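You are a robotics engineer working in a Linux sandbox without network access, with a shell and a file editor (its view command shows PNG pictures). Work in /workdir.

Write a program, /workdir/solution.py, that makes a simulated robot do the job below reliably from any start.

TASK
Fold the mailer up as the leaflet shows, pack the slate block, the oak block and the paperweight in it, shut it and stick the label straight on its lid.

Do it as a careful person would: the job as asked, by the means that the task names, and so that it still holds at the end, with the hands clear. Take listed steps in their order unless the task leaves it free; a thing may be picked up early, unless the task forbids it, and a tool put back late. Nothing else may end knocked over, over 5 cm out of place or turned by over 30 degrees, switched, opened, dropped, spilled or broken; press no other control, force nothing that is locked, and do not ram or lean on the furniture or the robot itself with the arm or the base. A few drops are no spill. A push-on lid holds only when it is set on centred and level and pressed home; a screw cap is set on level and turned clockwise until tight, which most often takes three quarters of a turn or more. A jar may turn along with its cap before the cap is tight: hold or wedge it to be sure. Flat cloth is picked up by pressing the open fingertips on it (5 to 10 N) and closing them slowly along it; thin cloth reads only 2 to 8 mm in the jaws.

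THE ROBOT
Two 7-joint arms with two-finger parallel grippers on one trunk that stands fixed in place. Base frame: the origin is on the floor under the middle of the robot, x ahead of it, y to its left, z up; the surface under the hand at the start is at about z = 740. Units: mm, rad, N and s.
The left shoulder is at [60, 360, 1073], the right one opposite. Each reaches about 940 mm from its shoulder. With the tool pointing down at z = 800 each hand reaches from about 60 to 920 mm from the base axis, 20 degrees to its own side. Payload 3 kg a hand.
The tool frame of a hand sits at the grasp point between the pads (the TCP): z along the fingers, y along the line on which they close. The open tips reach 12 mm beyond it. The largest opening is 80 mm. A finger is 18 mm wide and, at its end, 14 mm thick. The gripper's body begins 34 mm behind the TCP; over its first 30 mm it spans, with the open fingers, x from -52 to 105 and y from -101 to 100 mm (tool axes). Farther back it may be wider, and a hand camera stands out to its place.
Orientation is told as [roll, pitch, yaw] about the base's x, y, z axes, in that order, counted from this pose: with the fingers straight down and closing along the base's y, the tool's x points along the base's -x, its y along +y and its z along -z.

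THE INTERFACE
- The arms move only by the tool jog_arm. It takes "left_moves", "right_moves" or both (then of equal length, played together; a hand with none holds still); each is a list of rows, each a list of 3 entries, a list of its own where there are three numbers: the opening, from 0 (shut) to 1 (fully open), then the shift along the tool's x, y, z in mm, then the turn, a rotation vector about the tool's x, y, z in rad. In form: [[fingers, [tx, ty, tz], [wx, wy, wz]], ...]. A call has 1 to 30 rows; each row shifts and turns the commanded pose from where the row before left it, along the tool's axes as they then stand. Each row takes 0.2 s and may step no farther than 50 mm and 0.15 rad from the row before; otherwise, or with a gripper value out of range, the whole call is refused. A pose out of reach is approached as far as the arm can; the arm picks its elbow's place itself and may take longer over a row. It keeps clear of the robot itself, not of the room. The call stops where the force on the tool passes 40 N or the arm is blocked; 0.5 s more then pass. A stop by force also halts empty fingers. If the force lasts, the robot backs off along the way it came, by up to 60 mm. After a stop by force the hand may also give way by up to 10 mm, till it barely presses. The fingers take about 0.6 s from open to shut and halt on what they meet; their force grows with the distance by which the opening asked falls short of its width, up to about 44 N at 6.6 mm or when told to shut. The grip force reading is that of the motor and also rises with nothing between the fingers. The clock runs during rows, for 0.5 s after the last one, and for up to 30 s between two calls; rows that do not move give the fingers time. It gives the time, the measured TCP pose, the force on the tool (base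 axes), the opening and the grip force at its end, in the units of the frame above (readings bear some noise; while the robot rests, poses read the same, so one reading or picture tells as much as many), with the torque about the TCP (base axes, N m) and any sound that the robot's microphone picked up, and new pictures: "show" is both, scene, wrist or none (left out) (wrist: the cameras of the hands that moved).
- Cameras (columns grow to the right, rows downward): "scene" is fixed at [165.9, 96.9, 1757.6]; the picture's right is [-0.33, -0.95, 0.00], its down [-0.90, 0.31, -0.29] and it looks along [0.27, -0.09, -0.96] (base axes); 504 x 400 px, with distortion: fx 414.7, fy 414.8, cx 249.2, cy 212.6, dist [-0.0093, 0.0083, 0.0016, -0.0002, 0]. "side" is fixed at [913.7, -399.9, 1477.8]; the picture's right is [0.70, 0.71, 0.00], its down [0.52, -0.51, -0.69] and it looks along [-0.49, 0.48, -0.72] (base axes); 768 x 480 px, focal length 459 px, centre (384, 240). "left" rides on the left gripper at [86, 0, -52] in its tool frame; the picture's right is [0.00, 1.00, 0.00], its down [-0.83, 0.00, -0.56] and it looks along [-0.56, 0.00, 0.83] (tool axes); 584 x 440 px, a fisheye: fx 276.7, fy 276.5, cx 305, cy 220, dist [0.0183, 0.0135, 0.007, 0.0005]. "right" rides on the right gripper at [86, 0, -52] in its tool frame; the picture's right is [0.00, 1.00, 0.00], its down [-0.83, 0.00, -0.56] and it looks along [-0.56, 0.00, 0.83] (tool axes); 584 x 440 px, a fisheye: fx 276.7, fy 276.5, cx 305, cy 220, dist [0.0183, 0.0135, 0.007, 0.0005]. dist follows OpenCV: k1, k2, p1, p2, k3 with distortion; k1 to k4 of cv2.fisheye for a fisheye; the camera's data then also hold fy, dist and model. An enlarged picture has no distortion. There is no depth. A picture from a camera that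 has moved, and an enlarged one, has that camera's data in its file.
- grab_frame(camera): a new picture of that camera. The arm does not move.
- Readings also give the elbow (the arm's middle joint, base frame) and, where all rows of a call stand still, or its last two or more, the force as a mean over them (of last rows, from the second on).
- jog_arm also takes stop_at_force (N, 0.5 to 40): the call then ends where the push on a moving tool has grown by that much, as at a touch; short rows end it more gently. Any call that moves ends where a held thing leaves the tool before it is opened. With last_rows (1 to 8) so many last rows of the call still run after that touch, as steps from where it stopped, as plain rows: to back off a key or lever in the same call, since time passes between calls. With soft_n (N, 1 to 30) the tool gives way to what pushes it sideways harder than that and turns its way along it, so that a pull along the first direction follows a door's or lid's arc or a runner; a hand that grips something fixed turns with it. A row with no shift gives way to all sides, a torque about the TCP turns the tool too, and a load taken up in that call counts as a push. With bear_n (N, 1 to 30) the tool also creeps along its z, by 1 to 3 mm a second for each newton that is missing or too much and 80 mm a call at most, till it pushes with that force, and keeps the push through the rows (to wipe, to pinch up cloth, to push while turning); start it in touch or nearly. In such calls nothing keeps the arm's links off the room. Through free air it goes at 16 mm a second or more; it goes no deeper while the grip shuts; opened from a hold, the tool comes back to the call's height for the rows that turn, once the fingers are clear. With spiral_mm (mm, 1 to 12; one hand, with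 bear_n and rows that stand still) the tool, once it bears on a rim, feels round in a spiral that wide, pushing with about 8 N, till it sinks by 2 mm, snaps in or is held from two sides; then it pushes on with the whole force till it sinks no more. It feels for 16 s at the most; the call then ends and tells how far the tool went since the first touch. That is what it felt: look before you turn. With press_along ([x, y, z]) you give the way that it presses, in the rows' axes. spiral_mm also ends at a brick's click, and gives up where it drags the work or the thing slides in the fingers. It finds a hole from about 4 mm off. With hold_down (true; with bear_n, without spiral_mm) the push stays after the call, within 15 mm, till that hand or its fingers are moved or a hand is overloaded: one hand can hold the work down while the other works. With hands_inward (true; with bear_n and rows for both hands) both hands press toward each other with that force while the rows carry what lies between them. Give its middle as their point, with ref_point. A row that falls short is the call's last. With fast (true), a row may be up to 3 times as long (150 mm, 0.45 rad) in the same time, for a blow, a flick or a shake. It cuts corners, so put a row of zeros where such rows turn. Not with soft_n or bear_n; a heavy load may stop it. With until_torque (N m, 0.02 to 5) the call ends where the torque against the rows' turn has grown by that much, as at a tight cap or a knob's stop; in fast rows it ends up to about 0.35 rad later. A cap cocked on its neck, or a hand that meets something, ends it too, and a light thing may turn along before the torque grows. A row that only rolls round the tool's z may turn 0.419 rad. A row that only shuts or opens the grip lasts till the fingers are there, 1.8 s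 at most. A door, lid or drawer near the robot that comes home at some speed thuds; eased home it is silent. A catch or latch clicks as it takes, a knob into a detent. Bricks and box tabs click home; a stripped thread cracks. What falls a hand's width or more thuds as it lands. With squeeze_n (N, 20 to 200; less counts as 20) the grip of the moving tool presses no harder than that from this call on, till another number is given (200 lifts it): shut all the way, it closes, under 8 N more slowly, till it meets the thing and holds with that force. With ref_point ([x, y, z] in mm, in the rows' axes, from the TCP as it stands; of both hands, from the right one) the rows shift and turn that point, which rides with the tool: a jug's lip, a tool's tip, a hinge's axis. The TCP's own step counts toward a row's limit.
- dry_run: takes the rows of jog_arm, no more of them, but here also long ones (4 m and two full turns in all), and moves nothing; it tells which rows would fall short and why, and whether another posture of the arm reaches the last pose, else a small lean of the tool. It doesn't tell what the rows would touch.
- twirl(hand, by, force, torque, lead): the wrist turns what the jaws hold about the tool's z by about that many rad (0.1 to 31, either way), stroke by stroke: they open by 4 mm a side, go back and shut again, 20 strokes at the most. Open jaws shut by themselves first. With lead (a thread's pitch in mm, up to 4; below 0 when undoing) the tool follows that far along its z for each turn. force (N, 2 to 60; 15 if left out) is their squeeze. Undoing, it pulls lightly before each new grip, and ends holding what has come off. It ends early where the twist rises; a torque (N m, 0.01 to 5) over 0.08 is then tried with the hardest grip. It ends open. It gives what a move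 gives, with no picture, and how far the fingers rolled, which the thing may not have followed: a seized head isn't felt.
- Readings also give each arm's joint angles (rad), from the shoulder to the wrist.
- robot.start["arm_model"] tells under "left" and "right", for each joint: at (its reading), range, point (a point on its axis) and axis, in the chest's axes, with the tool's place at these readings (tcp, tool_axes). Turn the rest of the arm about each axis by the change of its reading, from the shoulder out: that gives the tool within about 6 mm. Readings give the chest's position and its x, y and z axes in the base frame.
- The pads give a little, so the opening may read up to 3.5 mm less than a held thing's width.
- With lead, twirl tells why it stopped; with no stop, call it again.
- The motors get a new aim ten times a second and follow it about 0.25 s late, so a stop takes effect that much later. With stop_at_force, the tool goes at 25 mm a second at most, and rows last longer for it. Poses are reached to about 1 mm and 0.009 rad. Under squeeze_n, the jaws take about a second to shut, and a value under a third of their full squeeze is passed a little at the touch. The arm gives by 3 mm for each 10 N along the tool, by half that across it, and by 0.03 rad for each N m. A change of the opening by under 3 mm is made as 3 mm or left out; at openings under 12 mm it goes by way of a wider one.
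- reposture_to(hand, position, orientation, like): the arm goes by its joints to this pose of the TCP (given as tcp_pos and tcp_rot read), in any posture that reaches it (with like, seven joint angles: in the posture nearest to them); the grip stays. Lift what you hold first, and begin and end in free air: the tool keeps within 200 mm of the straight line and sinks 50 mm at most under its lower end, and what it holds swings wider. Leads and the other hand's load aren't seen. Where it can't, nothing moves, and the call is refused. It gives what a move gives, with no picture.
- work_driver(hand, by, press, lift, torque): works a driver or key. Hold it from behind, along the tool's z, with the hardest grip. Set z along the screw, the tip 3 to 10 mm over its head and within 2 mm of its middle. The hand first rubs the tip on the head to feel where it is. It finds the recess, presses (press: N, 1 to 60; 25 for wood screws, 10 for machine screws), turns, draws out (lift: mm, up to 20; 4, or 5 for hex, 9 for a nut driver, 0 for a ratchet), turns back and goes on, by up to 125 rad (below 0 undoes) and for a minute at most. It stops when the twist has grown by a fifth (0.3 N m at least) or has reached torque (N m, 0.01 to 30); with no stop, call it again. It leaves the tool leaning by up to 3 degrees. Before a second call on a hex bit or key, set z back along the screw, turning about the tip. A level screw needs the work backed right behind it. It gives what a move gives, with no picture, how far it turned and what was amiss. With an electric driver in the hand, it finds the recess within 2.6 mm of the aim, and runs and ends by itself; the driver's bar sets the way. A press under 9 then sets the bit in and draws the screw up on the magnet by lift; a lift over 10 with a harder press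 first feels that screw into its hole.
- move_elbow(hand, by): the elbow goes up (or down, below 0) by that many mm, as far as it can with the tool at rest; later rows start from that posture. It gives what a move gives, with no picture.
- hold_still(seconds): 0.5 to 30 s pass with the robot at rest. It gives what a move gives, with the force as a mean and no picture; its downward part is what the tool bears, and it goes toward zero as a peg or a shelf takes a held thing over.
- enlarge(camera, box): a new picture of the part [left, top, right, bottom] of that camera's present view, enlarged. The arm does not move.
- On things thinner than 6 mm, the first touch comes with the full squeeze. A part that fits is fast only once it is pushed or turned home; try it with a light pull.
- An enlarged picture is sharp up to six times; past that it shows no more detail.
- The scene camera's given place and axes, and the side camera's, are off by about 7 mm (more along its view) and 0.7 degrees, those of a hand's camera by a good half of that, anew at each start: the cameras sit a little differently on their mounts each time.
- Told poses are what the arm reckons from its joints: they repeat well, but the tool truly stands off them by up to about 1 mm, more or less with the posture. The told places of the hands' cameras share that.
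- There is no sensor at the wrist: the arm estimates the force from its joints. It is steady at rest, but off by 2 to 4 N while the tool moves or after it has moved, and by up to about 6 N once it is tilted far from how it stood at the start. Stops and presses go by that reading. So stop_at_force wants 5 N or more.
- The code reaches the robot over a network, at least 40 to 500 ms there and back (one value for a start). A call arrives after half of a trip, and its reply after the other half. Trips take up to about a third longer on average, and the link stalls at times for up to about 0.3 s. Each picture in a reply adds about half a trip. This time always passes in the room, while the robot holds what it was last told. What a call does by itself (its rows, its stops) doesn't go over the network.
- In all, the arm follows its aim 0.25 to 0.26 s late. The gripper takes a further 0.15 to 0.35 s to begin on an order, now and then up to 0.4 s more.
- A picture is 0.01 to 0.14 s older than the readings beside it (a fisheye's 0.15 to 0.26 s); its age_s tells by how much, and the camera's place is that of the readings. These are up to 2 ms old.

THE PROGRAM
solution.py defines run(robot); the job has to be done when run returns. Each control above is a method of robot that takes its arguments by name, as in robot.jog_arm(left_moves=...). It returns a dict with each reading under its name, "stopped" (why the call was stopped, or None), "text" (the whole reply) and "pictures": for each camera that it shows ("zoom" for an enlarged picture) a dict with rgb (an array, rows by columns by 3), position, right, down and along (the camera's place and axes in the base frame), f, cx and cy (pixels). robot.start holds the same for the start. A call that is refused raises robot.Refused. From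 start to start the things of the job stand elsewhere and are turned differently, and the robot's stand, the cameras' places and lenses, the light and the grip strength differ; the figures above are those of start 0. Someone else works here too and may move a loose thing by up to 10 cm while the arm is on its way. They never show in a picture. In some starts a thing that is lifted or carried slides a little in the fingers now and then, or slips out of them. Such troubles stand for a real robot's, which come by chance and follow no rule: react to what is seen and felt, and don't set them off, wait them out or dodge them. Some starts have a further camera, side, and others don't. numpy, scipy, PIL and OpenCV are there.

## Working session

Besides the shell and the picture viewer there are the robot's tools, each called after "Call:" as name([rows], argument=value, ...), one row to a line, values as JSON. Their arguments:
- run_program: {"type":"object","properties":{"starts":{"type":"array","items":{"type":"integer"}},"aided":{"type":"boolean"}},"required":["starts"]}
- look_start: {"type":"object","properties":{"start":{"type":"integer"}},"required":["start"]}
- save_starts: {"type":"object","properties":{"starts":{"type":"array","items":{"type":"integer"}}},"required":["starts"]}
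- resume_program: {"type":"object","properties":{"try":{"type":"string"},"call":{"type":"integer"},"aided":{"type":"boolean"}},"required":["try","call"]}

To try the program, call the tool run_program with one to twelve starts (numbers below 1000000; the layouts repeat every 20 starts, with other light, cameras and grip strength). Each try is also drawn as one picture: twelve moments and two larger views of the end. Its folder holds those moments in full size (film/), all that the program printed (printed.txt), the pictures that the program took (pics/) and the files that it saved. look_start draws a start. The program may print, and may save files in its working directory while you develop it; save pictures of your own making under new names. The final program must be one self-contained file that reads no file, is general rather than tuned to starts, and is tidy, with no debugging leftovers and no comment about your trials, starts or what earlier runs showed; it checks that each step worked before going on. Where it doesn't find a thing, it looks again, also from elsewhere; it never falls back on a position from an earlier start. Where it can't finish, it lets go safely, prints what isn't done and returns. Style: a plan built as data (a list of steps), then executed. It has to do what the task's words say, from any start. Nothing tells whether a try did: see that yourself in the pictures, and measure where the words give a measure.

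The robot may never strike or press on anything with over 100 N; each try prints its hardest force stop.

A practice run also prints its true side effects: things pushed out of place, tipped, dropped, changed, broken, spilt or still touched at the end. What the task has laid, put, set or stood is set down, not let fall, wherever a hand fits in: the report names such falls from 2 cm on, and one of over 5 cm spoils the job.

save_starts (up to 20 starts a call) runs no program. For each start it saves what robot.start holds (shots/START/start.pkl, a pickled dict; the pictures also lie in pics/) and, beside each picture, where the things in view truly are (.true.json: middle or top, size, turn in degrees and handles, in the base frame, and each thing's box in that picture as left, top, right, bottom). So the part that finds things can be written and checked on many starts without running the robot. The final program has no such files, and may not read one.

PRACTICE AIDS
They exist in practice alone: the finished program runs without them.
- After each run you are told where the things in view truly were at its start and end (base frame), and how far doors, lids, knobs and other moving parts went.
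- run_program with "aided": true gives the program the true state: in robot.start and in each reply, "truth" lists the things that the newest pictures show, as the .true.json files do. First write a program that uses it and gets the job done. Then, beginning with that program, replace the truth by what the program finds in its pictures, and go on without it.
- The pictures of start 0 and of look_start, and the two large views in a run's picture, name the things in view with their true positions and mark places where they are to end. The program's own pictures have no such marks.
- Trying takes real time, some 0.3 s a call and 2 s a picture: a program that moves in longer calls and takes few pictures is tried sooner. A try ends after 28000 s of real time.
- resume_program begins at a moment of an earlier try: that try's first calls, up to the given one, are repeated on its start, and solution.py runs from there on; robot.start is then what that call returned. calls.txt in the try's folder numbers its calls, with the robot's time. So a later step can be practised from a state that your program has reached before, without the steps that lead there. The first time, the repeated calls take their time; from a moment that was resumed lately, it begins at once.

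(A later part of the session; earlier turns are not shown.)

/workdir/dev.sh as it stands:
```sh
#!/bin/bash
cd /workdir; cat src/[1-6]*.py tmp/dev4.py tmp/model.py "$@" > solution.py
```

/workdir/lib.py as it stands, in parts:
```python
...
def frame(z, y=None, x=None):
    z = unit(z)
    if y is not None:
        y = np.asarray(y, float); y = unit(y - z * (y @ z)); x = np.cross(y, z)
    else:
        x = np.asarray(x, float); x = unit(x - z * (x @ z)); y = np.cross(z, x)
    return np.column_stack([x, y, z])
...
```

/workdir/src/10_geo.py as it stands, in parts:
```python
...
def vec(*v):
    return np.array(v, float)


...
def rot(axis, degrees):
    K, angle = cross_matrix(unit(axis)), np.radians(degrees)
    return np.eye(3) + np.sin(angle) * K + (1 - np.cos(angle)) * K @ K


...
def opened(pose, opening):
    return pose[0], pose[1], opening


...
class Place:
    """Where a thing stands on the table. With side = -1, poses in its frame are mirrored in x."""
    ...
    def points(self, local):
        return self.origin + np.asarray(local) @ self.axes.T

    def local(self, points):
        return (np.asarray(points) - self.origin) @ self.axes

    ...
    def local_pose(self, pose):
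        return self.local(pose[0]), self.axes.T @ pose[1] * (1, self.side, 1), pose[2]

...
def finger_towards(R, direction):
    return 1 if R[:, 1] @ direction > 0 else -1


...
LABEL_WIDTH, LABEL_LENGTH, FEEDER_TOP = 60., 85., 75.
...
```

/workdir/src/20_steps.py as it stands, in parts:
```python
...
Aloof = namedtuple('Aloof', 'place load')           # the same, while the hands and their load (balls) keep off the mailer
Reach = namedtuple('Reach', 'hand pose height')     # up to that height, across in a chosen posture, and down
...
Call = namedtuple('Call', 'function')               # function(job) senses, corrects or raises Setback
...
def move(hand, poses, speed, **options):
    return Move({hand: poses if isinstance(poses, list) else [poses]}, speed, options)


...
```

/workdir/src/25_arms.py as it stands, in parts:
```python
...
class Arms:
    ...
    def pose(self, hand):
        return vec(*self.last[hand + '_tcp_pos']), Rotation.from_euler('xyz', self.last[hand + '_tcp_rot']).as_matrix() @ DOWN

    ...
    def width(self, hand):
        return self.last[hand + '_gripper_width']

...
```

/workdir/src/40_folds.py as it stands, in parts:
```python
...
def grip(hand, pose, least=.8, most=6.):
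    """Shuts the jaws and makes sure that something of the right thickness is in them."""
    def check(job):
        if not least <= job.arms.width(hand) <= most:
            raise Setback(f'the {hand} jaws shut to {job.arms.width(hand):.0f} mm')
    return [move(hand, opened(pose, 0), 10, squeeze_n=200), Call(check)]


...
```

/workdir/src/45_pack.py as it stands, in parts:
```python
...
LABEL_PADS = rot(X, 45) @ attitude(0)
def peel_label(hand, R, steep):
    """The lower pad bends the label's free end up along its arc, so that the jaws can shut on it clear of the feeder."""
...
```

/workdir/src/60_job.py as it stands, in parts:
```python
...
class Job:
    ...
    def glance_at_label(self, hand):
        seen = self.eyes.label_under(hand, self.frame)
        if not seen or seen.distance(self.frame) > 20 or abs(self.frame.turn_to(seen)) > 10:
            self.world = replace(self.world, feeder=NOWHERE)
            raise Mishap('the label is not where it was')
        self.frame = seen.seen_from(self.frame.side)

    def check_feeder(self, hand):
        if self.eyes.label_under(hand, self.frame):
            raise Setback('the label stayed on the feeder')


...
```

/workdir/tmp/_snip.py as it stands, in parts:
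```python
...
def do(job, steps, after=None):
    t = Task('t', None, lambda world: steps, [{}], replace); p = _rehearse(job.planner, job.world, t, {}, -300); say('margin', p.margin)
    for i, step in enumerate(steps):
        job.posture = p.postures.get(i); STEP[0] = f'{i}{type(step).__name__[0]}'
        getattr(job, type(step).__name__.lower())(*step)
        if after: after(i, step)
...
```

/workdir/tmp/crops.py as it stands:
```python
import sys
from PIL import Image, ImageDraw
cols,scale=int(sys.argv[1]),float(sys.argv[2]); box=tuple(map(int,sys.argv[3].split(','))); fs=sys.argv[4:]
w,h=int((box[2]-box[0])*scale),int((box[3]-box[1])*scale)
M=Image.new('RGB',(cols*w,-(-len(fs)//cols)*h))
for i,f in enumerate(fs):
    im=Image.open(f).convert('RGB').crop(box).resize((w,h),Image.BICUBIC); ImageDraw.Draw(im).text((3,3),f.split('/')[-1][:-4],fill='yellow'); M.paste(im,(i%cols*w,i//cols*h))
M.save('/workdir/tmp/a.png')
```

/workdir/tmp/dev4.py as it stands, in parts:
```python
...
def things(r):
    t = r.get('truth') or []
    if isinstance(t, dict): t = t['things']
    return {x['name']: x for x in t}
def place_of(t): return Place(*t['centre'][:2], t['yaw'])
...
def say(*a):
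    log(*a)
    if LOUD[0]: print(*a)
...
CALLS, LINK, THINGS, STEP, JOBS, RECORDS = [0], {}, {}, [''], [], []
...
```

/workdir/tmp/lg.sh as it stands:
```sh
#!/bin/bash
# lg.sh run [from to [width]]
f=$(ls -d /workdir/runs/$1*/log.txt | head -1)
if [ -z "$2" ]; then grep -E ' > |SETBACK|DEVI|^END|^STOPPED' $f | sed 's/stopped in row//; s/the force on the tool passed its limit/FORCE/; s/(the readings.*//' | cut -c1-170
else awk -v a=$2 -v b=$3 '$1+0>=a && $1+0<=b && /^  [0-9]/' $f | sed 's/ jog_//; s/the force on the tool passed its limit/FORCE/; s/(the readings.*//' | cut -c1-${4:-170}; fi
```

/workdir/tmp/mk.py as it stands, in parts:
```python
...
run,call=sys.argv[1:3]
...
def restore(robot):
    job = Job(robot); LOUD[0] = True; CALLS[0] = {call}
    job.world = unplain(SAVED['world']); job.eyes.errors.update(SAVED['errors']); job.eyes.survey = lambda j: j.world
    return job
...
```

View /workdir/tmp/a.png

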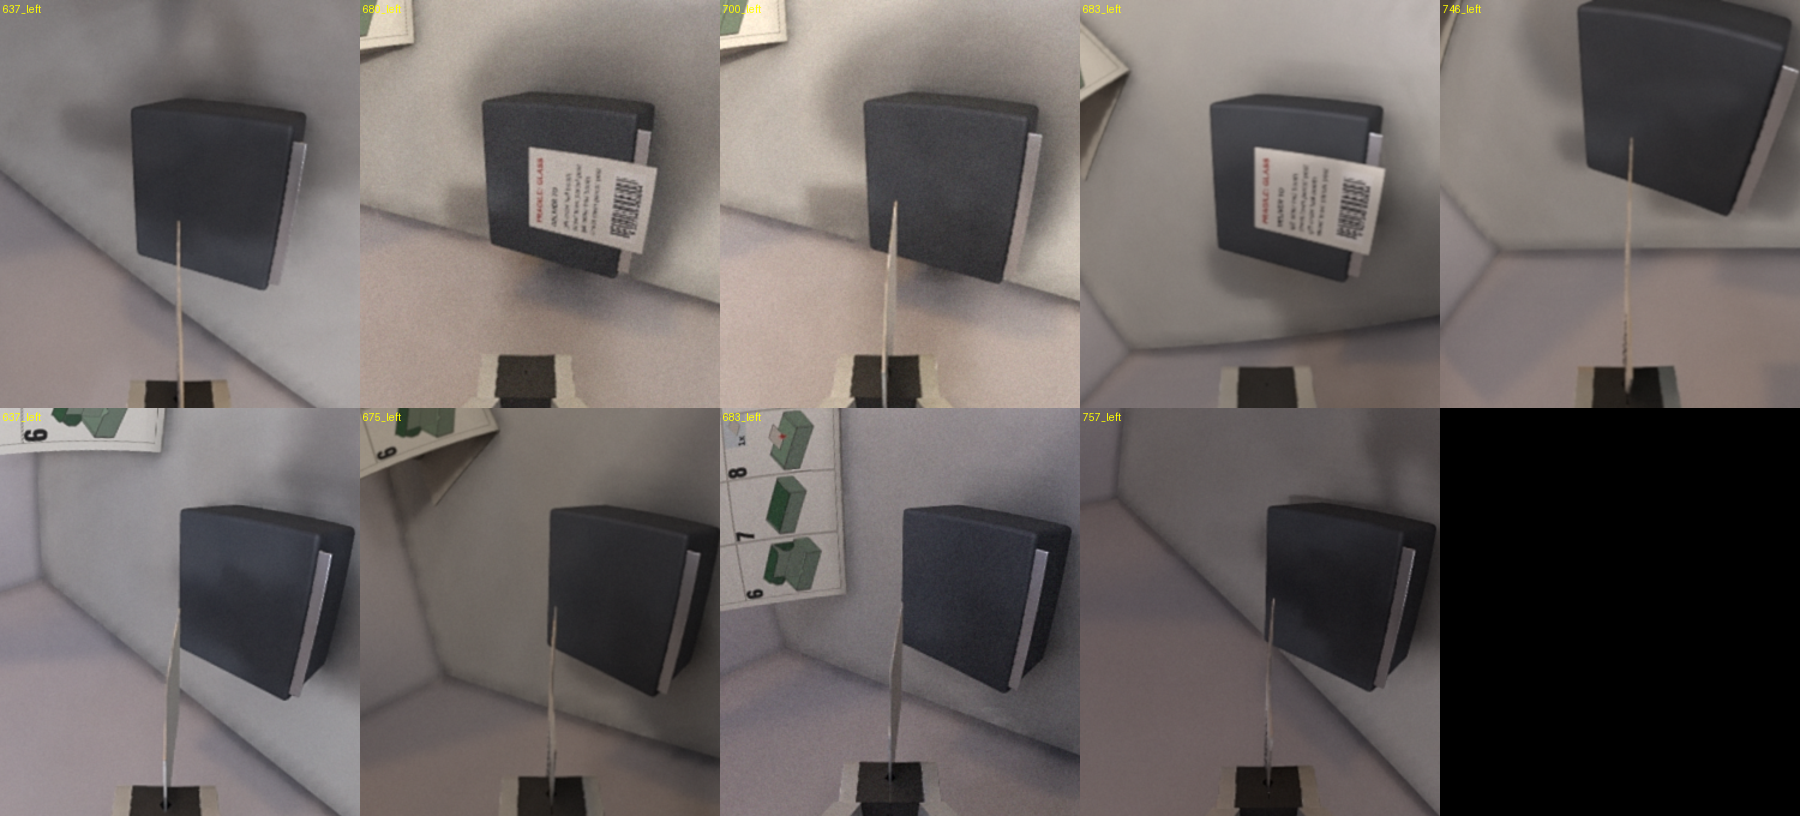

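```bash
cd /workdir; tmp/lg.sh 090_start124 627 635 200 | sed 's/\[[A-Za-z=0-9 ]*\] m/m/'; tmp/lg.sh 090_start121 623 631 200| sed 's/\[[A-Za-z=0-9 ]*\] m/m/'; grep label_under runs/090_start12[14]*/log.txt | cut -c1-120
cat > tmp/e52.py <<'E'
def run(robot):
    job = restore(robot); w = job.world
    steps = peel_label('left', LABEL_PADS, 18)
    def after(i, step):
        if isinstance(step, Move) and i > 2:
            t = things(job.arms.last).get('label')
            say(i, job.frame.local(job.arms.pose('left')[0]).round(1), job.arms.width('left'), t and (job.frame.local(t['centre']).round(1), t['tilt'], t['foot_top_z']))
    do(job, [Aloof(w.feeder, ()), *steps[:-1]], after)
E
grep -n 'show\|def call' src/25_arms.py; head -c 600 runs/090_start124/calls.txt; sed -n '676,684p' runs/090_start124/calls.txt | cut -c1-160; ls runs/090_start124/film | head -20
```

```text
  627 1R t=1242 m[448, 32, 741],-86,0 l[1,0,0]w61@[-374.4,107.3,156.9] r[-1,2,1]w80
  629 3M t=1244 m[448, 32, 741],-86,0 l[1,0,1]w61@[-368.1,113.7,116.4] r[0,2,1]w80
  630 4M t=1246 m[448, 32, 741],-86,0 l[2,0,1]w61@[-355.6,131.1,81.1] r[0,2,0]w80
  631 5M t=1249 m[448, 32, 741],-86,0 l[1,0,0]w29@[-356.4,129.4,102.3] r[0,1,0]w80
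  632 6M t=1250 m[448, 32, 741],-86,0 l[1,0,0]w0@[-356.5,129.2,102.3] r[0,1,0]w80
  633 8M t=1254 m[448, 32, 741],-86,0 l[1,0,1]w0@[-347.7,142.0,156.5] r[0,1,0]w80
  634 9M t=1256 m[448, 32, 741],-86,0 l[0,0,1]w0@[-355.6,131.3,222.0] r[0,1,0]w80
  623 1R t=1225 m[459, 68, 741],-84,0 l[0,2,-1]w61@[-352.1,174.8,156.2] r[-1,1,0]w80
  625 3M t=1226 m[459, 68, 741],-84,0 l[1,1,0]w61@[-349.2,180.8,115.9] r[-2,1,2]w80
  626 4M t=1228 m[459, 68, 741],-84,0 l[1,0,0]w61@[-347.9,202.2,81.2] r[-3,2,2]w80
  627 5M t=1232 m[459, 68, 741],-84,0 l[0,-1,1]w30@[-347.9,200.0,102.0] r[-4,1,3]w80
  628 6M t=1233 m[459, 68, 741],-84,0 l[0,-1,1]w0@[-347.9,200.0,101.9] r[-4,1,3]w80
  629 8M t=1237 m[459, 68, 741],-84,0 l[2,1,4]w0@[-346.8,215.3,157.0] r[-4,0,3]w80
  630 9M t=1238 m[459, 68, 741],-84,0 l[0,1,2]w0@[-348.1,202.0,221.8] r[-2,0,2]w80
runs/090_start121/log.txt:   label_under 33 (641,437,-90) -> (638,435,-90) (641,435,-90)
runs/090_start121/log.txt:   label_under 34 (638,435,-90) -> (656,436,-90) (658,436,-90)
runs/090_start121/log.txt:   label_under 36 (641,437,-90) -> (656,436,-90) (658,436,-90)
runs/090_start121/log.txt:   label_under 37 (656,436,-90) -> None (654,436,-90)
runs/090_start124/log.txt:   label_under 32 (567,389,-122) -> (566,388,-122) (566,387,-122)
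runs/090_start124/log.txt:   label_under 33 (566,388,-122) -> (584,376,-122) (583,376,-122)
runs/090_start124/log.txt:   label_under 35 (567,389,-122) -> (583,377,-122) (583,376,-122)
runs/090_start124/log.txt:   label_under 37 (567,389,-122) -> (583,377,-122) (583,376,-122)
runs/090_start124/log.txt:   label_under 39 (567,389,-122) -> (589,372,-122) (589,372,-122)
runs/090_start124/log.txt:   label_under 41 (574,385,-122) -> (583,376,-122) (589,372,-122)
runs/090_start124/log.txt:   label_under 42 (583,376,-122) -> None (588,374,-122)
26:    def call(self, name, **arguments):
1 0.1 s grab_frame
2 0.3 s grab_frame
3 0.5 s grab_frame
4 3.2 s jog_arm
5 5.7 s reposture_to
6 8.2 s reposture_to
7 10.6 s reposture_to
8 11.7 s jog_arm
9 13.7 s reposture_to
10 13.8 s grab_frame
11 14.1 s grab_frame
12 16.9 s reposture_to
13 19.3 s reposture_to
14 21.4 s reposture_to
15 23.4 s reposture_to
16 25.4 s reposture_to
17 25.5 s grab_frame
18 25.8 s grab_frame
19 28.5 s reposture_to
20 30.3 s reposture_to
21 32.1 s reposture_to
22 32.2 s grab_frame
23 32.5 s grab_frame
24 32.8 s grab_frame
25 52.4 s reposture_to
26 54.7 s reposture_to
27 56.5 s jog_arm
28 58.3 s jog_arm
29 60.7 s j676 1333.0 s reposture_to
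677 1335.0 s jog_arm
678 1335.1 s grab_frame
679 1336.3 s jog_arm
680 1338.2 s jog_arm
681 1339.6 s jog_arm
682 1341.7 s reposture_to
683 1343.8 s reposture_to
684 1345.0 s jog_arm
00_0s.png
01_75s.png
02_157s.png
03_278s.png
04_484s.png
05_596s.png
06_752s.png
07_936s.png
08_1172s.png
09_1290s.png
10_1418s.png
11_1471s.png
```

```bash
cd /workdir; cat > tmp/e52.py <<'E'
def run(robot):
    job = restore(robot); w = job.world
    steps = peel_label('left', LABEL_PADS, 18)
    def after(i, step):
        if isinstance(step, Move) and i > 3:
            job.arms.call('grab_frame', camera='left'); t = things(job.arms.last).get('label')
            say(i, job.frame.local(job.arms.pose('left')[0]).round(1), job.arms.width('left'), t and (job.frame.local(t['centre']).round(1), t['tilt'], t['foot_top_z']))
    do(job, [Aloof(w.feeder, ()), *steps[:-1]], after)
E
python3 tmp/mk.py 090_start124 624 tmp/e52.py; sed -n '620,630p' runs/090_start124/calls.txt
```

```text
620 1232.0 s reposture_to
621 1233.4 s jog_arm
622 1233.5 s grab_frame
623 1233.7 s grab_frame
624 1233.9 s grab_frame
625 1238.1 s reposture_to
626 1240.2 s reposture_to
627 1242.1 s jog_arm
628 1242.2 s grab_frame
629 1243.6 s jog_arm
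630 1245.8 s jog_arm
```

Call:
resume_program(try="090_start124", call=624, aided=true)

```text
start 124: the program ran to its end; ended at 1262 s after 19 calls; force stops 0; side effects: gift label is still touched; picture: runs/092_start124/film.png
truly, at the start (base frame, mm): mailer middle [358.0, 77.0, 741.0], turned -74.0 degrees; slate block middle [545.0, -211.0, 748.0], turned -137.0 degrees; mailer inside top [361.0, 78.0, 743.0], turned -74.0 degrees; oak block middle [641.0, -278.0, 748.0], turned 62.0 degrees; paperweight middle [608.0, -115.0, 749.0], turned -73.0 degrees; label middle [566.0, 387.0, 815.0], turned -122.0 degrees; lamp plug middle [690.0, -460.0, 932.0], turned 0.0 degrees; silver polish tin lid middle [555.0, -500.0, 879.0], turned -90.0 degrees; silver polish tin middle [555.0, -500.0, 870.0], turned -90.0 degrees; mailer left lid wing middle [489.0, 226.0, 741.0], turned to 0.0 degrees (shut 90.0, open 0.0); mailer lid middle [519.0, 124.0, 741.0], turned to -0.0 degrees (shut 90.0, open 0.0); mailer tuck flap middle [596.0, 146.0, 741.0], turned to -0.0 degrees (shut 90.0, open 0.0); mailer left back ear middle [406.0, 208.0, 741.0], turned to 0.0 degrees (shut 90.0, open 0.0); mailer back wall middle [439.0, 101.0, 741.0], turned to -0.0 degrees (shut 90.0, open 0.0); label feeder middle [600.0, 366.0, 777.0], turned -122.0 degrees; mailer right lid wing middle [549.0, 21.0, 741.0], turned to 0.0 degrees (shut 90.0, open 0.0)
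truly, at the end (base frame, mm): label middle [468.0, 315.0, 1033.0], turned 94.0 degrees; polishing cloth middle [385.0, -504.0, 861.0], its own corners [[286.0, -397.0, 861.0], [275.0, -591.0, 861.0], [472.0, -604.0, 862.0], [483.0, -410.0, 862.0]], 100% lying open; silver polish tin lid middle [555.0, -500.0, 879.0], turned -90.0 degrees; silver polish tin middle [555.0, -500.0, 870.0], turned -90.0 degrees; mailer left wall top middle [442.0, 122.0, 808.0], turned to 93.2 degrees (shut 90.0, open 0.0); label feeder middle [600.0, 366.0, 777.0], turned -122.0 degrees; lamp plug middle [690.0, -460.0, 932.0], turned 0.0 degrees; mailer right wall top middle [454.0, -58.0, 808.0], turned to 93.8 degrees (shut 90.0, open 0.0); mailer left outer wall middle [441.0, 125.0, 775.0], turned to 89.6 degrees (shut 90.0, open 0.0); mailer left inner wall middle [442.0, 119.0, 775.0], turned to 86.9 degrees (shut 90.0, open 0.0); mailer right outer wall middle [455.0, -61.0, 775.0], turned to 89.6 degrees (shut 90.0, open 0.0); mailer right lid wing middle [455.0, -50.0, 782.0], turned to 88.1 degrees (shut 90.0, open 0.0); mailer right inner wall middle [454.0, -55.0, 775.0], turned to 86.6 degrees (shut 90.0, open 0.0); mailer lid middle [448.0, 32.0, 807.0], turned to 90.7 degrees (shut 90.0, open 0.0); mailer back wall middle [499.0, 36.0, 775.0], turned to 91.1 degrees (shut 90.0, open 0.0); mailer tuck flap middle [399.0, 29.0, 775.0], turned to 88.9 degrees (shut 90.0, open 0.0)
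truly, parts that move: mailer left lid wing turns from 90 (shut) to 0 (open) degrees: 0 at the start, 0 to 88.3 on the way, 88.3 at the end; mailer lid turns from 90 (shut) to 0 (open) degrees: -0 at the start, -0 to 90.7 on the way, 90.7 at the end; mailer tuck flap turns from 90 (shut) to 0 (open) degrees: -0 at the start, -0 to 88.9 on the way, 88.9 at the end; mailer left back ear turns from 90 (shut) to 0 (open) degrees: 0 at the start, 0 to 0 on the way, 0 at the end; mailer back wall turns from 90 (shut) to 0 (open) degrees: -0 at the start, -0 to 91.1 on the way, 91.1 at the end; mailer right lid wing turns from 90 (shut) to 0 (open) degrees: 0 at the start, 0 to 88.1 on the way, 88.1 at the end; mailer left wall top turns from 90 (shut) to 0 (open) degrees: 93.2 at the start, 93.2 to 93.2 on the way, 93.2 at the end; mailer right wall top turns from 90 (shut) to 0 (open) degrees: 93.8 at the start, 93.8 to 93.8 on the way, 93.8 at the end
margin 18.798751258205016
4 [  0.5 -14.3  80.6] 61.0 (array([ 1.1,  0.4, 75. ]), 0, [814.0, 816.0])
5 [ -0.4 -17.  101.6] 30.1 (array([ 1.2,  4. , 89. ]), 22, [815.0, 842.0])
6 [ -0.4 -17.  101.6] 0.5 (array([ 1.6,  9. , 95. ]), 26, [815.0, 855.0])
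8 [ -0.1  -1.1 156.5] 0.5 (array([  1.1,   9.8, 131. ]), 66, [832.0, 910.0])
9 [ -0.  -14.6 222.3] 0.5 (array([  1.5,  -4. , 197. ]), 66, [898.0, 976.0])
```

```bash
cd /workdir; cat > tmp/e53.py <<'E'
def run(robot):
    job = restore(robot); w = job.world; job.frame = Place(566, 388, -122)
    def see(i):
        job.arms.call('grab_frame', camera='left'); t = things(job.arms.last).get('label')
        say(i, job.frame.local(job.arms.pose('left')[0]).round(1), job.arms.width('left'), t and (job.frame.local(t['centre']).round(1), t['tilt'], t['foot_top_z']))
    see(0)
    steps = peel_label('left', LABEL_PADS, 18)
    job.arms.aim['left'] = opened(job.arms.aim['left'], 0)
    a, b = job.frame.local_pose(job.arms.aim['left']), steps[-3].paths['left'][0]
    for k in (.2, .4, .6, .8, 1):
        job.move({'left': [(a[0] + k * (b[0] - a[0]), b[1], 0)]}, 4); see(k)
E
python3 tmp/mk.py 090_start124 624 tmp/e53.py
```

```text
(no output)
```

Call:
resume_program(try="090_start124", call=632, aided=true)

```text
start 124: the program ran to its end; ended at 1258 s after 11 calls; force stops 0; side effects: none; picture: runs/093_start124/film.png
truly, at the start (base frame, mm): mailer middle [358.0, 77.0, 741.0], turned -74.0 degrees; slate block middle [545.0, -211.0, 748.0], turned -137.0 degrees; mailer inside top [361.0, 78.0, 743.0], turned -74.0 degrees; oak block middle [641.0, -278.0, 748.0], turned 62.0 degrees; paperweight middle [608.0, -115.0, 749.0], turned -73.0 degrees; label middle [566.0, 387.0, 815.0], turned -122.0 degrees; lamp plug middle [690.0, -460.0, 932.0], turned 0.0 degrees; silver polish tin lid middle [555.0, -500.0, 879.0], turned -90.0 degrees; silver polish tin middle [555.0, -500.0, 870.0], turned -90.0 degrees; mailer left lid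 wing middle [489.0, 226.0, 741.0], turned to 0.0 degrees (shut 90.0, open 0.0); mailer lid middle [519.0, 124.0, 741.0], turned to -0.0 degrees (shut 90.0, open 0.0); mailer tuck flap middle [596.0, 146.0, 741.0], turned to -0.0 degrees (shut 90.0, open 0.0); mailer left back ear middle [406.0, 208.0, 741.0], turned to 0.0 degrees (shut 90.0, open 0.0); mailer back wall middle [439.0, 101.0, 741.0], turned to -0.0 degrees (shut 90.0, open 0.0); label feeder middle [600.0, 366.0, 777.0], turned -122.0 degrees; mailer right lid wing middle [549.0, 21.0, 741.0], turned to 0.0 degrees (shut 90.0, open 0.0)
truly, at the end (base frame, mm): label middle [583.0, 376.0, 815.0], turned -122.0 degrees; label feeder middle [600.0, 366.0, 777.0], turned -122.0 degrees; polishing cloth middle [385.0, -504.0, 861.0], its own corners [[286.0, -397.0, 861.0], [275.0, -591.0, 861.0], [472.0, -604.0, 862.0], [483.0, -410.0, 862.0]], 100% lying open; silver polish tin lid middle [555.0, -500.0, 879.0], turned -90.0 degrees; mailer left wall top middle [442.0, 122.0, 808.0], turned to 93.2 degrees (shut 90.0, open 0.0); silver polish tin middle [555.0, -500.0, 870.0], turned -90.0 degrees; mailer left outer wall middle [441.0, 125.0, 775.0], turned to 89.6 degrees (shut 90.0, open 0.0); mailer left inner wall middle [442.0, 119.0, 775.0], turned to 86.9 degrees (shut 90.0, open 0.0); lamp plug middle [690.0, -460.0, 932.0], turned 0.0 degrees; mailer right wall top middle [454.0, -58.0, 808.0], turned to 93.8 degrees (shut 90.0, open 0.0); mailer right outer wall middle [455.0, -61.0, 775.0], turned to 89.6 degrees (shut 90.0, open 0.0); mailer right lid wing middle [455.0, -50.0, 782.0], turned to 88.1 degrees (shut 90.0, open 0.0); mailer right inner wall middle [454.0, -55.0, 775.0],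 turned to 86.6 degrees (shut 90.0, open 0.0); mailer back wall middle [499.0, 36.0, 775.0], turned to 91.1 degrees (shut 90.0, open 0.0); mailer lid middle [448.0, 32.0, 807.0], turned to 90.7 degrees (shut 90.0, open 0.0); mailer tuck flap middle [399.0, 29.0, 775.0], turned to 88.9 degrees (shut 90.0, open 0.0)
truly, parts that move: mailer left lid wing turns from 90 (shut) to 0 (open) degrees: 0 at the start, 0 to 88.3 on the way, 88.3 at the end; mailer lid turns from 90 (shut) to 0 (open) degrees: -0 at the start, -0 to 90.7 on the way, 90.7 at the end; mailer tuck flap turns from 90 (shut) to 0 (open) degrees: -0 at the start, -0 to 88.9 on the way, 88.9 at the end; mailer left back ear turns from 90 (shut) to 0 (open) degrees: 0 at the start, 0 to 0 on the way, 0 at the end; mailer back wall turns from 90 (shut) to 0 (open) degrees: -0 at the start, -0 to 91.1 on the way, 91.1 at the end; mailer right lid wing turns from 90 (shut) to 0 (open) degrees: 0 at the start, 0 to 88.1 on the way, 88.1 at the end; mailer left wall top turns from 90 (shut) to 0 (open) degrees: 93.2 at the start, 93.2 to 93.2 on the way, 93.2 at the end; mailer right wall top turns from 90 (shut) to 0 (open) degrees: 93.8 at the start, 93.8 to 93.8 on the way, 93.8 at the end
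0 [  0.1 -16.3 102.3] 0.0 (array([ 1.2, 20.8, 75. ]), 0, [815.0, 816.0])
0.2 [ -0.1 -13.4 113.1] 0.0 (array([ 1.2, 20.8, 75. ]), 0, [815.0, 816.0])
0.4 [ -0.8 -10.6 124. ] 0.0 (array([ 1.2, 20.8, 75. ]), 0, [815.0, 816.0])
0.6 [ -0.2  -7.4 135.2] 0.0 (array([ 1.2, 20.8, 75. ]), 0, [815.0, 816.0])
0.8 [ -0.7  -4.2 146. ] 0.0 (array([ 1.2, 20.8, 75. ]), 0, [815.0, 816.0])
1 [ -0.6  -1.3 157.3] 0.0 (array([ 1.2, 20.8, 75. ]), 0, [815.0, 816.0])
```

```bash
cd /workdir; cat > tmp/e54.py <<'E'
def peel2(hand, R, steep, L):
    def pad(y, z, opening=30 + 1.7 * steep):
        lower = rot(X, -steep) @ LABEL_PADS @ vec(0, finger_towards(LABEL_PADS, -Z) * opening / 2, -3)
        return vec(0, y - LABEL_LENGTH / 2, FEEDER_TOP + z) - lower, rot(X, -steep) @ R, opening
    c, s = np.cos(np.radians(45 + steep)), np.sin(np.radians(45 + steep))
    arc = [pad(*at) for at in np.linspace((0, 9, 30 + 1.7 * steep), (42.5 - L * c - 15 * s, L * s - 15 * c, 30), 6)]
    return [Reach(hand, pad(.5 * steep - 40, 70), 200), Call(lambda job: job.glance_at_label(hand)), move(hand, pad(-22, 30), 20),
            move(hand, [pad(-22, -5), pad(0, -5)], 8), move(hand, [pad(0, 2), *arc], 2), *grip(hand, arc[-1], 0, 1.5),
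            move(hand, pad(40, 85, 0), 4), move(hand, pad(1.5 * steep, 150, 0), 15), Call(lambda job: job.check_feeder(hand))]
def run(robot):
    job = restore(robot); w = job.world; R = LABEL_PADS @ rot(Y, SLEW)
    steps = peel2('left', R, STEEP, L) if L else peel_label('left', R, STEEP)
    def after(i, step):
        if i == 2:
            T = place_of(THINGS['label']); job.frame = Place(*T.points((0, DY, 0))[:2], T.yaw)
        if isinstance(step, Move) and i > 4:
            job.arms.call('grab_frame', camera='left'); t = things(job.arms.last).get('label'); p, A = job.arms.pose('left')
            say(i, job.arms.width('left'), t and ((job.frame.local(t['centre']) + (0, DY, 0)).round(1), t['tilt'], 'in tool', ((t['centre'] - p) @ A).round(1)))
    do(job, [Aloof(w.feeder, ()), *steps[:-1]], after)
E
python3 tmp/mk.py 090_start124 624 "STEEP,SLEW,L,DY=18,0,0,-2" tmp/e54.py
```

```text
(no output)
```

Call:
resume_program(try="090_start124", call=624, aided=true)

```text
start 124: the program ran to its end; ended at 1262 s after 18 calls; force stops 0; side effects: none; picture: runs/094_start124/film.png
truly, at the start (base frame, mm): mailer middle [358.0, 77.0, 741.0], turned -74.0 degrees; slate block middle [545.0, -211.0, 748.0], turned -137.0 degrees; mailer inside top [361.0, 78.0, 743.0], turned -74.0 degrees; oak block middle [641.0, -278.0, 748.0], turned 62.0 degrees; paperweight middle [608.0, -115.0, 749.0], turned -73.0 degrees; label middle [566.0, 387.0, 815.0], turned -122.0 degrees; lamp plug middle [690.0, -460.0, 932.0], turned 0.0 degrees; silver polish tin lid middle [555.0, -500.0, 879.0], turned -90.0 degrees; silver polish tin middle [555.0, -500.0, 870.0], turned -90.0 degrees; mailer left lid wing middle [489.0, 226.0, 741.0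], turned to 0.0 degrees (shut 90.0, open 0.0); mailer lid middle [519.0, 124.0, 741.0], turned to -0.0 degrees (shut 90.0, open 0.0); mailer tuck flap middle [596.0, 146.0, 741.0], turned to -0.0 degrees (shut 90.0, open 0.0); mailer left back ear middle [406.0, 208.0, 741.0], turned to 0.0 degrees (shut 90.0, open 0.0); mailer back wall middle [439.0, 101.0, 741.0], turned to -0.0 degrees (shut 90.0, open 0.0); label feeder middle [600.0, 366.0, 777.0], turned -122.0 degrees; mailer right lid wing middle [549.0, 21.0, 741.0], turned to 0.0 degrees (shut 90.0, open 0.0)
truly, at the end (base frame, mm): label middle [583.0, 376.0, 815.0], turned -123.0 degrees; polishing cloth middle [385.0, -504.0, 861.0], its own corners [[286.0, -397.0, 861.0], [275.0, -591.0, 861.0], [472.0, -604.0, 862.0], [483.0, -410.0, 862.0]], 100% lying open; silver polish tin lid middle [555.0, -500.0, 879.0], turned -90.0 degrees; silver polish tin middle [555.0, -500.0, 870.0], turned -90.0 degrees; mailer left wall top middle [442.0, 122.0, 808.0], turned to 93.2 degrees (shut 90.0, open 0.0); label feeder middle [600.0, 366.0, 777.0], turned -122.0 degrees; lamp plug middle [690.0, -460.0, 932.0], turned 0.0 degrees; mailer right wall top middle [454.0, -58.0, 808.0], turned to 93.8 degrees (shut 90.0, open 0.0); mailer left outer wall middle [441.0, 125.0, 775.0], turned to 89.6 degrees (shut 90.0, open 0.0); mailer left inner wall middle [442.0, 119.0, 775.0], turned to 86.9 degrees (shut 90.0, open 0.0); mailer right outer wall middle [455.0, -61.0, 775.0], turned to 89.6 degrees (shut 90.0, open 0.0); mailer right lid wing middle [455.0, -50.0, 782.0], turned to 88.1 degrees (shut 90.0, open 0.0); mailer right inner wall middle [454.0, -55.0, 775.0], turned to 86.6 degrees (shut 90.0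, open 0.0); mailer lid middle [448.0, 32.0, 807.0], turned to 90.7 degrees (shut 90.0, open 0.0); mailer back wall middle [499.0, 36.0, 775.0], turned to 91.1 degrees (shut 90.0, open 0.0); mailer tuck flap middle [399.0, 29.0, 775.0], turned to 88.9 degrees (shut 90.0, open 0.0)
truly, parts that move: mailer left lid wing turns from 90 (shut) to 0 (open) degrees: 0 at the start, 0 to 88.3 on the way, 88.3 at the end; mailer lid turns from 90 (shut) to 0 (open) degrees: -0 at the start, -0 to 90.7 on the way, 90.7 at the end; mailer tuck flap turns from 90 (shut) to 0 (open) degrees: -0 at the start, -0 to 88.9 on the way, 88.9 at the end; mailer left back ear turns from 90 (shut) to 0 (open) degrees: 0 at the start, 0 to 0 on the way, 0 at the end; mailer back wall turns from 90 (shut) to 0 (open) degrees: -0 at the start, -0 to 91.1 on the way, 91.1 at the end; mailer right lid wing turns from 90 (shut) to 0 (open) degrees: 0 at the start, 0 to 88.1 on the way, 88.1 at the end; mailer left wall top turns from 90 (shut) to 0 (open) degrees: 93.2 at the start, 93.2 to 93.2 on the way, 93.2 at the end; mailer right wall top turns from 90 (shut) to 0 (open) degrees: 93.8 at the start, 93.8 to 93.8 on the way, 93.8 at the end
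margin 18.798751258205016
5 30.6 (array([ 0.3, 20.2, 75. ]), 0, 'in tool', array([  0.5, -23.1,  41.5]))
6 0.0 (array([ 0.3, 20.2, 75. ]), 0, 'in tool', array([  0.4, -23. ,  41.6]))
8 0.0 (array([ 0.3, 20.2, 75. ]), 0, 'in tool', array([-0. , 15.5, 84. ]))
9 0.0 (array([ 0.3, 20.2, 75. ]), 0, 'in tool', array([  0. ,  33.7, 147.7]))
```

```bash
cd /workdir; python3 tmp/mk.py 090_start124 624 "STEEP,SLEW,L,DY=18,0,45,-3" tmp/e54.py
```

```text
(no output)
```

Call:
resume_program(try="090_start124", call=624, aided=true)

```text
start 124: the program ran to its end; ended at 1263 s after 18 calls; force stops 0; side effects: none; picture: runs/095_start124/film.png
truly, at the start (base frame, mm): mailer middle [358.0, 77.0, 741.0], turned -74.0 degrees; slate block middle [545.0, -211.0, 748.0], turned -137.0 degrees; mailer inside top [361.0, 78.0, 743.0], turned -74.0 degrees; oak block middle [641.0, -278.0, 748.0], turned 62.0 degrees; paperweight middle [608.0, -115.0, 749.0], turned -73.0 degrees; label middle [566.0, 387.0, 815.0], turned -122.0 degrees; lamp plug middle [690.0, -460.0, 932.0], turned 0.0 degrees; silver polish tin lid middle [555.0, -500.0, 879.0], turned -90.0 degrees; silver polish tin middle [555.0, -500.0, 870.0], turned -90.0 degrees; mailer left lid wing middle [489.0, 226.0, 741.0], turned to 0.0 degrees (shut 90.0, open 0.0); mailer lid middle [519.0, 124.0, 741.0], turned to -0.0 degrees (shut 90.0, open 0.0); mailer tuck flap middle [596.0, 146.0, 741.0], turned to -0.0 degrees (shut 90.0, open 0.0); mailer left back ear middle [406.0, 208.0, 741.0], turned to 0.0 degrees (shut 90.0, open 0.0); mailer back wall middle [439.0, 101.0, 741.0], turned to -0.0 degrees (shut 90.0, open 0.0); label feeder middle [600.0, 366.0, 777.0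], turned -122.0 degrees; mailer right lid wing middle [549.0, 21.0, 741.0], turned to 0.0 degrees (shut 90.0, open 0.0)
truly, at the end (base frame, mm): label middle [574.0, 380.0, 815.0], turned -122.0 degrees; polishing cloth middle [385.0, -504.0, 861.0], its own corners [[286.0, -397.0, 861.0], [275.0, -591.0, 861.0], [472.0, -604.0, 862.0], [483.0, -410.0, 862.0]], 100% lying open; silver polish tin lid middle [555.0, -500.0, 879.0], turned -90.0 degrees; silver polish tin middle [555.0, -500.0, 870.0], turned -90.0 degrees; mailer left wall top middle [442.0, 122.0, 808.0], turned to 93.2 degrees (shut 90.0, open 0.0); label feeder middle [600.0, 366.0, 777.0], turned -122.0 degrees; lamp plug middle [690.0, -460.0, 932.0], turned 0.0 degrees; mailer right wall top middle [454.0, -58.0, 808.0], turned to 93.8 degrees (shut 90.0, open 0.0); mailer left outer wall middle [441.0, 125.0, 775.0], turned to 89.6 degrees (shut 90.0, open 0.0); mailer left inner wall middle [442.0, 119.0, 775.0], turned to 86.9 degrees (shut 90.0, open 0.0); mailer right outer wall middle [455.0, -61.0, 775.0], turned to 89.6 degrees (shut 90.0, open 0.0); mailer right lid wing middle [455.0, -50.0, 782.0], turned to 88.1 degrees (shut 90.0, open 0.0); mailer right inner wall middle [454.0, -55.0, 775.0], turned to 86.6 degrees (shut 90.0, open 0.0); mailer lid middle [448.0, 32.0, 807.0], turned to 90.7 degrees (shut 90.0, open 0.0); mailer back wall middle [499.0, 36.0, 775.0], turned to 91.1 degrees (shut 90.0, open 0.0); mailer tuck flap middle [399.0, 29.0, 775.0], turned to 88.9 degrees (shut 90.0, open 0.0)
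truly, parts that move: mailer left lid wing turns from 90 (shut) to 0 (open) degrees: 0 at the start, 0 to 88.3 on the way, 88.3 at the end; mailer lid turns from 90 (shut) to 0 (open) degrees: -0 at the start, -0 to 90.7 on the way, 90.7 at the end; mailer tuck flap turns from 90 (shut) to 0 (open) degrees: -0 at the start, -0 to 88.9 on the way, 88.9 at the end; mailer left back ear turns from 90 (shut) to 0 (open) degrees: 0 at the start, 0 to 0 on the way, 0 at the end; mailer back wall turns from 90 (shut) to 0 (open) degrees: -0 at the start, -0 to 91.1 on the way, 91.1 at the end; mailer right lid wing turns from 90 (shut) to 0 (open) degrees: 0 at the start, 0 to 88.1 on the way, 88.1 at the end; mailer left wall top turns from 90 (shut) to 0 (open) degrees: 93.2 at the start, 93.2 to 93.2 on the way, 93.2 at the end; mailer right wall top turns from 90 (shut) to 0 (open) degrees: 93.8 at the start, 93.8 to 93.8 on the way, 93.8 at the end
margin 18.798751258205016
5 30.4 (array([ 1.7, 10.5, 75. ]), 0, 'in tool', array([  1.7, -12.8,  48.9]))
6 0.0 (array([ 1.7, 10.5, 75. ]), 0, 'in tool', array([  1.7, -12.8,  48.9]))
8 0.0 (array([ 1.7, 10.5, 75. ]), 0, 'in tool', array([ 1.1, 23.6, 82. ]))
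9 0.0 (array([ 1.7, 10.5, 75. ]), 0, 'in tool', array([  1.6,  40.9, 146. ]))
```

```bash
cd /workdir; python3 - <<'E'
s=open('tmp/e54.py').read()
s=s.replace("np.linspace((0, 9, 30 + 1.7 * steep),","np.linspace((Y0, 9, 30 + 1.7 * steep),").replace("[pad(-22, -5), pad(0, -5)], 8), move(hand, [pad(0, 2), *arc], 2)","[pad(-22, -10), pad(Y0, -10)], 8), move(hand, arc, 2)")
open('tmp/e54.py','w').write(s)
E
python3 tmp/mk.py 090_start124 624 "STEEP,SLEW,L,DY,Y0=18,0,42.5,-3,7.5" tmp/e54.py
```

```text
(no output)
```

Call:
resume_program(try="090_start124", call=624, aided=true)

```text
start 124: the program crashed; ended at 1251 s after 11 calls; force stops 1, the hardest at 40 N; side effects: gift label is still touched; picture: runs/096_start124/film.png
truly, at the start (base frame, mm): mailer middle [358.0, 77.0, 741.0], turned -74.0 degrees; slate block middle [545.0, -211.0, 748.0], turned -137.0 degrees; mailer inside top [361.0, 78.0, 743.0], turned -74.0 degrees; oak block middle [641.0, -278.0, 748.0], turned 62.0 degrees; paperweight middle [608.0, -115.0, 749.0], turned -73.0 degrees; label middle [566.0, 387.0, 815.0], turned -122.0 degrees; lamp plug middle [690.0, -460.0, 932.0], turned 0.0 degrees; silver polish tin lid middle [555.0, -500.0, 879.0], turned -90.0 degrees; silver polish tin middle [555.0, -500.0, 870.0], turned -90.0 degrees; mailer left lid wing middle [489.0, 226.0, 741.0], turned to 0.0 degrees (shut 90.0, open 0.0); mailer lid middle [519.0, 124.0, 741.0], turned to -0.0 degrees (shut 90.0, open 0.0); mailer tuck flap middle [596.0, 146.0, 741.0], turned to -0.0 degrees (shut 90.0, open 0.0); mailer left back ear middle [406.0, 208.0, 741.0], turned to 0.0 degrees (shut 90.0, open 0.0); mailer back wall middle [439.0, 101.0,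 741.0], turned to -0.0 degrees (shut 90.0, open 0.0); label feeder middle [600.0, 366.0, 777.0], turned -122.0 degrees; mailer right lid wing middle [549.0, 21.0, 741.0], turned to 0.0 degrees (shut 90.0, open 0.0)
truly, at the end (base frame, mm): label middle [577.0, 380.0, 830.0], turned -122.0 degrees; label feeder middle [600.0, 366.0, 777.0], turned -122.0 degrees; polishing cloth middle [385.0, -504.0, 861.0], its own corners [[286.0, -397.0, 861.0], [275.0, -591.0, 861.0], [472.0, -604.0, 862.0], [483.0, -410.0, 862.0]], 100% lying open; mailer left wall top middle [442.0, 122.0, 808.0], turned to 93.2 degrees (shut 90.0, open 0.0); silver polish tin lid middle [555.0, -500.0, 879.0], turned -90.0 degrees; mailer left outer wall middle [441.0, 125.0, 775.0], turned to 89.6 degrees (shut 90.0, open 0.0); silver polish tin middle [555.0, -500.0, 870.0], turned -90.0 degrees; mailer left inner wall middle [442.0, 119.0, 775.0], turned to 86.9 degrees (shut 90.0, open 0.0); lamp plug middle [690.0, -460.0, 932.0], turned 0.0 degrees; mailer right wall top middle [454.0, -58.0, 808.0], turned to 93.8 degrees (shut 90.0, open 0.0); mailer right outer wall middle [455.0, -61.0, 775.0], turned to 89.6 degrees (shut 90.0, open 0.0); mailer right lid wing middle [455.0, -50.0, 782.0], turned to 88.1 degrees (shut 90.0, open 0.0); mailer right inner wall middle [454.0, -55.0, 775.0], turned to 86.6 degrees (shut 90.0, open 0.0); mailer back wall middle [499.0, 36.0, 775.0], turned to 91.1 degrees (shut 90.0, open 0.0); mailer lid middle [448.0, 32.0, 807.0], turned to 90.7 degrees (shut 90.0, open 0.0); mailer tuck flap middle [399.0, 29.0, 775.0], turned to 88.9 degrees (shut 90.0, open 0.0)
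truly, parts that move: mailer left lid wing turns from 90 (shut) to 0 (open) degrees: 0 at the start, 0 to 88.3 on the way, 88.3 at the end; mailer lid turns from 90 (shut) to 0 (open) degrees: -0 at the start, -0 to 90.7 on the way, 90.7 at the end; mailer tuck flap turns from 90 (shut) to 0 (open) degrees: -0 at the start, -0 to 88.9 on the way, 88.9 at the end; mailer left back ear turns from 90 (shut) to 0 (open) degrees: 0 at the start, 0 to 0 on the way, 0 at the end; mailer back wall turns from 90 (shut) to 0 (open) degrees: -0 at the start, -0 to 91.1 on the way, 91.1 at the end; mailer right lid wing turns from 90 (shut) to 0 (open) degrees: 0 at the start, 0 to 88.1 on the way, 88.1 at the end; mailer left wall top turns from 90 (shut) to 0 (open) degrees: 93.2 at the start, 93.2 to 93.2 on the way, 93.2 at the end; mailer right wall top turns from 90 (shut) to 0 (open) degrees: 93.8 at the start, 93.8 to 93.8 on the way, 93.8 at the end
margin 13.798751258205016
5 29.7 (array([-0.1,  5.8, 87. ]), 0, 'in tool', array([ -0.1, -12.2,  33.8]))
6 0.5 (array([ 0.1, 13. , 90. ]), 0, 'in tool', array([  0.2, -20.3,  36.4]))
Traceback (most recent call last):
  File "solution.py", line 2253, in run
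    do(job, [Aloof(w.feeder, ()), *steps[:-1]], after)
    ~~^^^^^^^^^^^^^^^^^^^^^^^^^^^^^^^^^^^^^^^^^^^^^^^^
  File "solution.py", line 2225, in do
    getattr(job, type(step).__name__.lower())(*step)
    ~~~~~~~~~~~~~~~~~~~~~~~~~~~~~~~~~~~~~~~~~^^^^^^^
  File "solution.py", line 2025, in move
    return self.arms.go({hand: [self.frame.pose(shifted(pose, *self.offset[hand])) for pose in path]
           ~~~~~~~~~~~~^^^^^^^^^^^^^^^^^^^^^^^^^^^^^^^^^^^^^^^^^^^^^^^^^^^^^^^^^^^^^^^^^^^^^^^^^^^^^
  File "solution.py", line 636, in go
    raise Setback(stop or 'a pose was out of reach')
<run_path>.Setback: stopped in row 2 (left hand): the force on the tool passed its limit at 40 N (the readings are from after the stop); the commanded pose is now the measured one
```

```bash
cd /workdir; python3 tmp/mk.py 090_start124 624 "STEEP,SLEW,L,DY,Y0=18,0,42.5,3.5,7.5" tmp/e54.py
```

```text
(no output)
```

Call:
resume_program(try="090_start124", call=624, aided=true)

```text
start 124: the program crashed; ended at 1251 s after 11 calls; force stops 0; side effects: gift label is still touched; picture: runs/097_start124/film.png
truly, at the start (base frame, mm): mailer middle [358.0, 77.0, 741.0], turned -74.0 degrees; slate block middle [545.0, -211.0, 748.0], turned -137.0 degrees; mailer inside top [361.0, 78.0, 743.0], turned -74.0 degrees; oak block middle [641.0, -278.0, 748.0], turned 62.0 degrees; paperweight middle [608.0, -115.0, 749.0], turned -73.0 degrees; label middle [566.0, 387.0, 815.0], turned -122.0 degrees; lamp plug middle [690.0, -460.0, 932.0], turned 0.0 degrees; silver polish tin lid middle [555.0, -500.0, 879.0], turned -90.0 degrees; silver polish tin middle [555.0, -500.0, 870.0], turned -90.0 degrees; mailer left lid wing middle [489.0, 226.0, 741.0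], turned to 0.0 degrees (shut 90.0, open 0.0); mailer lid middle [519.0, 124.0, 741.0], turned to -0.0 degrees (shut 90.0, open 0.0); mailer tuck flap middle [596.0, 146.0, 741.0], turned to -0.0 degrees (shut 90.0, open 0.0); mailer left back ear middle [406.0, 208.0, 741.0], turned to 0.0 degrees (shut 90.0, open 0.0); mailer back wall middle [439.0, 101.0, 741.0], turned to -0.0 degrees (shut 90.0, open 0.0); label feeder middle [600.0, 366.0, 777.0], turned -122.0 degrees; mailer right lid wing middle [549.0, 21.0, 741.0], turned to 0.0 degrees (shut 90.0, open 0.0)
truly, at the end (base frame, mm): label middle [578.0, 379.0, 829.0], turned -122.0 degrees; label feeder middle [600.0, 366.0, 777.0], turned -122.0 degrees; polishing cloth middle [385.0, -504.0, 861.0], its own corners [[286.0, -397.0, 861.0], [275.0, -591.0, 861.0], [472.0, -604.0, 862.0], [483.0, -410.0, 862.0]], 100% lying open; mailer left wall top middle [442.0, 122.0, 808.0], turned to 93.2 degrees (shut 90.0, open 0.0); mailer left outer wall middle [441.0, 125.0, 775.0], turned to 89.6 degrees (shut 90.0, open 0.0); silver polish tin lid middle [555.0, -500.0, 879.0], turned -90.0 degrees; mailer left inner wall middle [442.0, 119.0, 775.0], turned to 86.9 degrees (shut 90.0, open 0.0); silver polish tin middle [555.0, -500.0, 870.0], turned -90.0 degrees; lamp plug middle [690.0, -460.0, 932.0], turned 0.0 degrees; mailer right wall top middle [454.0, -58.0, 808.0], turned to 93.8 degrees (shut 90.0, open 0.0); mailer right outer wall middle [455.0, -61.0, 775.0], turned to 89.6 degrees (shut 90.0, open 0.0); mailer right lid wing middle [455.0, -50.0, 782.0], turned to 88.1 degrees (shut 90.0, open 0.0); mailer right inner wall middle [454.0, -55.0, 775.0], turned to 86.6 degrees (shut 90.0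, open 0.0); mailer back wall middle [499.0, 36.0, 775.0], turned to 91.1 degrees (shut 90.0, open 0.0); mailer lid middle [448.0, 32.0, 807.0], turned to 90.7 degrees (shut 90.0, open 0.0); mailer tuck flap middle [399.0, 29.0, 775.0], turned to 88.9 degrees (shut 90.0, open 0.0)
truly, parts that move: mailer left lid wing turns from 90 (shut) to 0 (open) degrees: 0 at the start, 0 to 88.3 on the way, 88.3 at the end; mailer lid turns from 90 (shut) to 0 (open) degrees: -0 at the start, -0 to 90.7 on the way, 90.7 at the end; mailer tuck flap turns from 90 (shut) to 0 (open) degrees: -0 at the start, -0 to 88.9 on the way, 88.9 at the end; mailer left back ear turns from 90 (shut) to 0 (open) degrees: 0 at the start, 0 to 0 on the way, 0 at the end; mailer back wall turns from 90 (shut) to 0 (open) degrees: -0 at the start, -0 to 91.1 on the way, 91.1 at the end; mailer right lid wing turns from 90 (shut) to 0 (open) degrees: 0 at the start, 0 to 88.1 on the way, 88.1 at the end; mailer left wall top turns from 90 (shut) to 0 (open) degrees: 93.2 at the start, 93.2 to 93.2 on the way, 93.2 at the end; mailer right wall top turns from 90 (shut) to 0 (open) degrees: 93.8 at the start, 93.8 to 93.8 on the way, 93.8 at the end
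margin 13.798751258205016
5 29.7 (array([ 0.5,  8.6, 89. ]), 0, 'in tool', array([  0.7, -10.1,  29.9]))
6 0.0 (array([ 0.4, 14.4, 89. ]), 0, 'in tool', array([  0.7, -14. ,  34.5]))
Traceback (most recent call last):
  File "solution.py", line 2253, in run
    do(job, [Aloof(w.feeder, ()), *steps[:-1]], after)
    ~~^^^^^^^^^^^^^^^^^^^^^^^^^^^^^^^^^^^^^^^^^^^^^^^^
  File "solution.py", line 2225, in do
    getattr(job, type(step).__name__.lower())(*step)
    ~~~~~~~~~~~~~~~~~~~~~~~~~~~~~~~~~~~~~~~~~^^^^^^^
  File "solution.py", line 2025, in move
    return self.arms.go({hand: [self.frame.pose(shifted(pose, *self.offset[hand])) for pose in path]
           ~~~~~~~~~~~~^^^^^^^^^^^^^^^^^^^^^^^^^^^^^^^^^^^^^^^^^^^^^^^^^^^^^^^^^^^^^^^^^^^^^^^^^^^^^
  File "solution.py", line 639, in go
    raise Mishap('the jaws lost what they held')
<run_path>.Mishap: the jaws lost what they held
```

```bash
cd /workdir; ls runs/09[267]*/pics/*.png; python3 tmp/crops.py 4 1.5 150,90,450,400 $(ls runs/096*/pics/*.png | tail -2) $(ls runs/097*/pics/*.png | tail -2) $(ls runs/092*/pics/*.png | tail -5 | head -4)
```

```text
runs/092_start124/pics/683_right.png
runs/092_start124/pics/687_left.png
runs/092_start124/pics/690_left.png
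runs/092_start124/pics/692_left.png
runs/092_start124/pics/694_left.png
runs/092_start124/pics/696_left.png
runs/092_start124/pics/698_left.png
runs/096_start124/pics/683_right.png
runs/096_start124/pics/687_left.png
runs/096_start124/pics/691_left.png
runs/096_start124/pics/693_left.png
runs/097_start124/pics/683_right.png
runs/097_start124/pics/687_left.png
runs/097_start124/pics/691_left.png
runs/097_start124/pics/693_left.png
```

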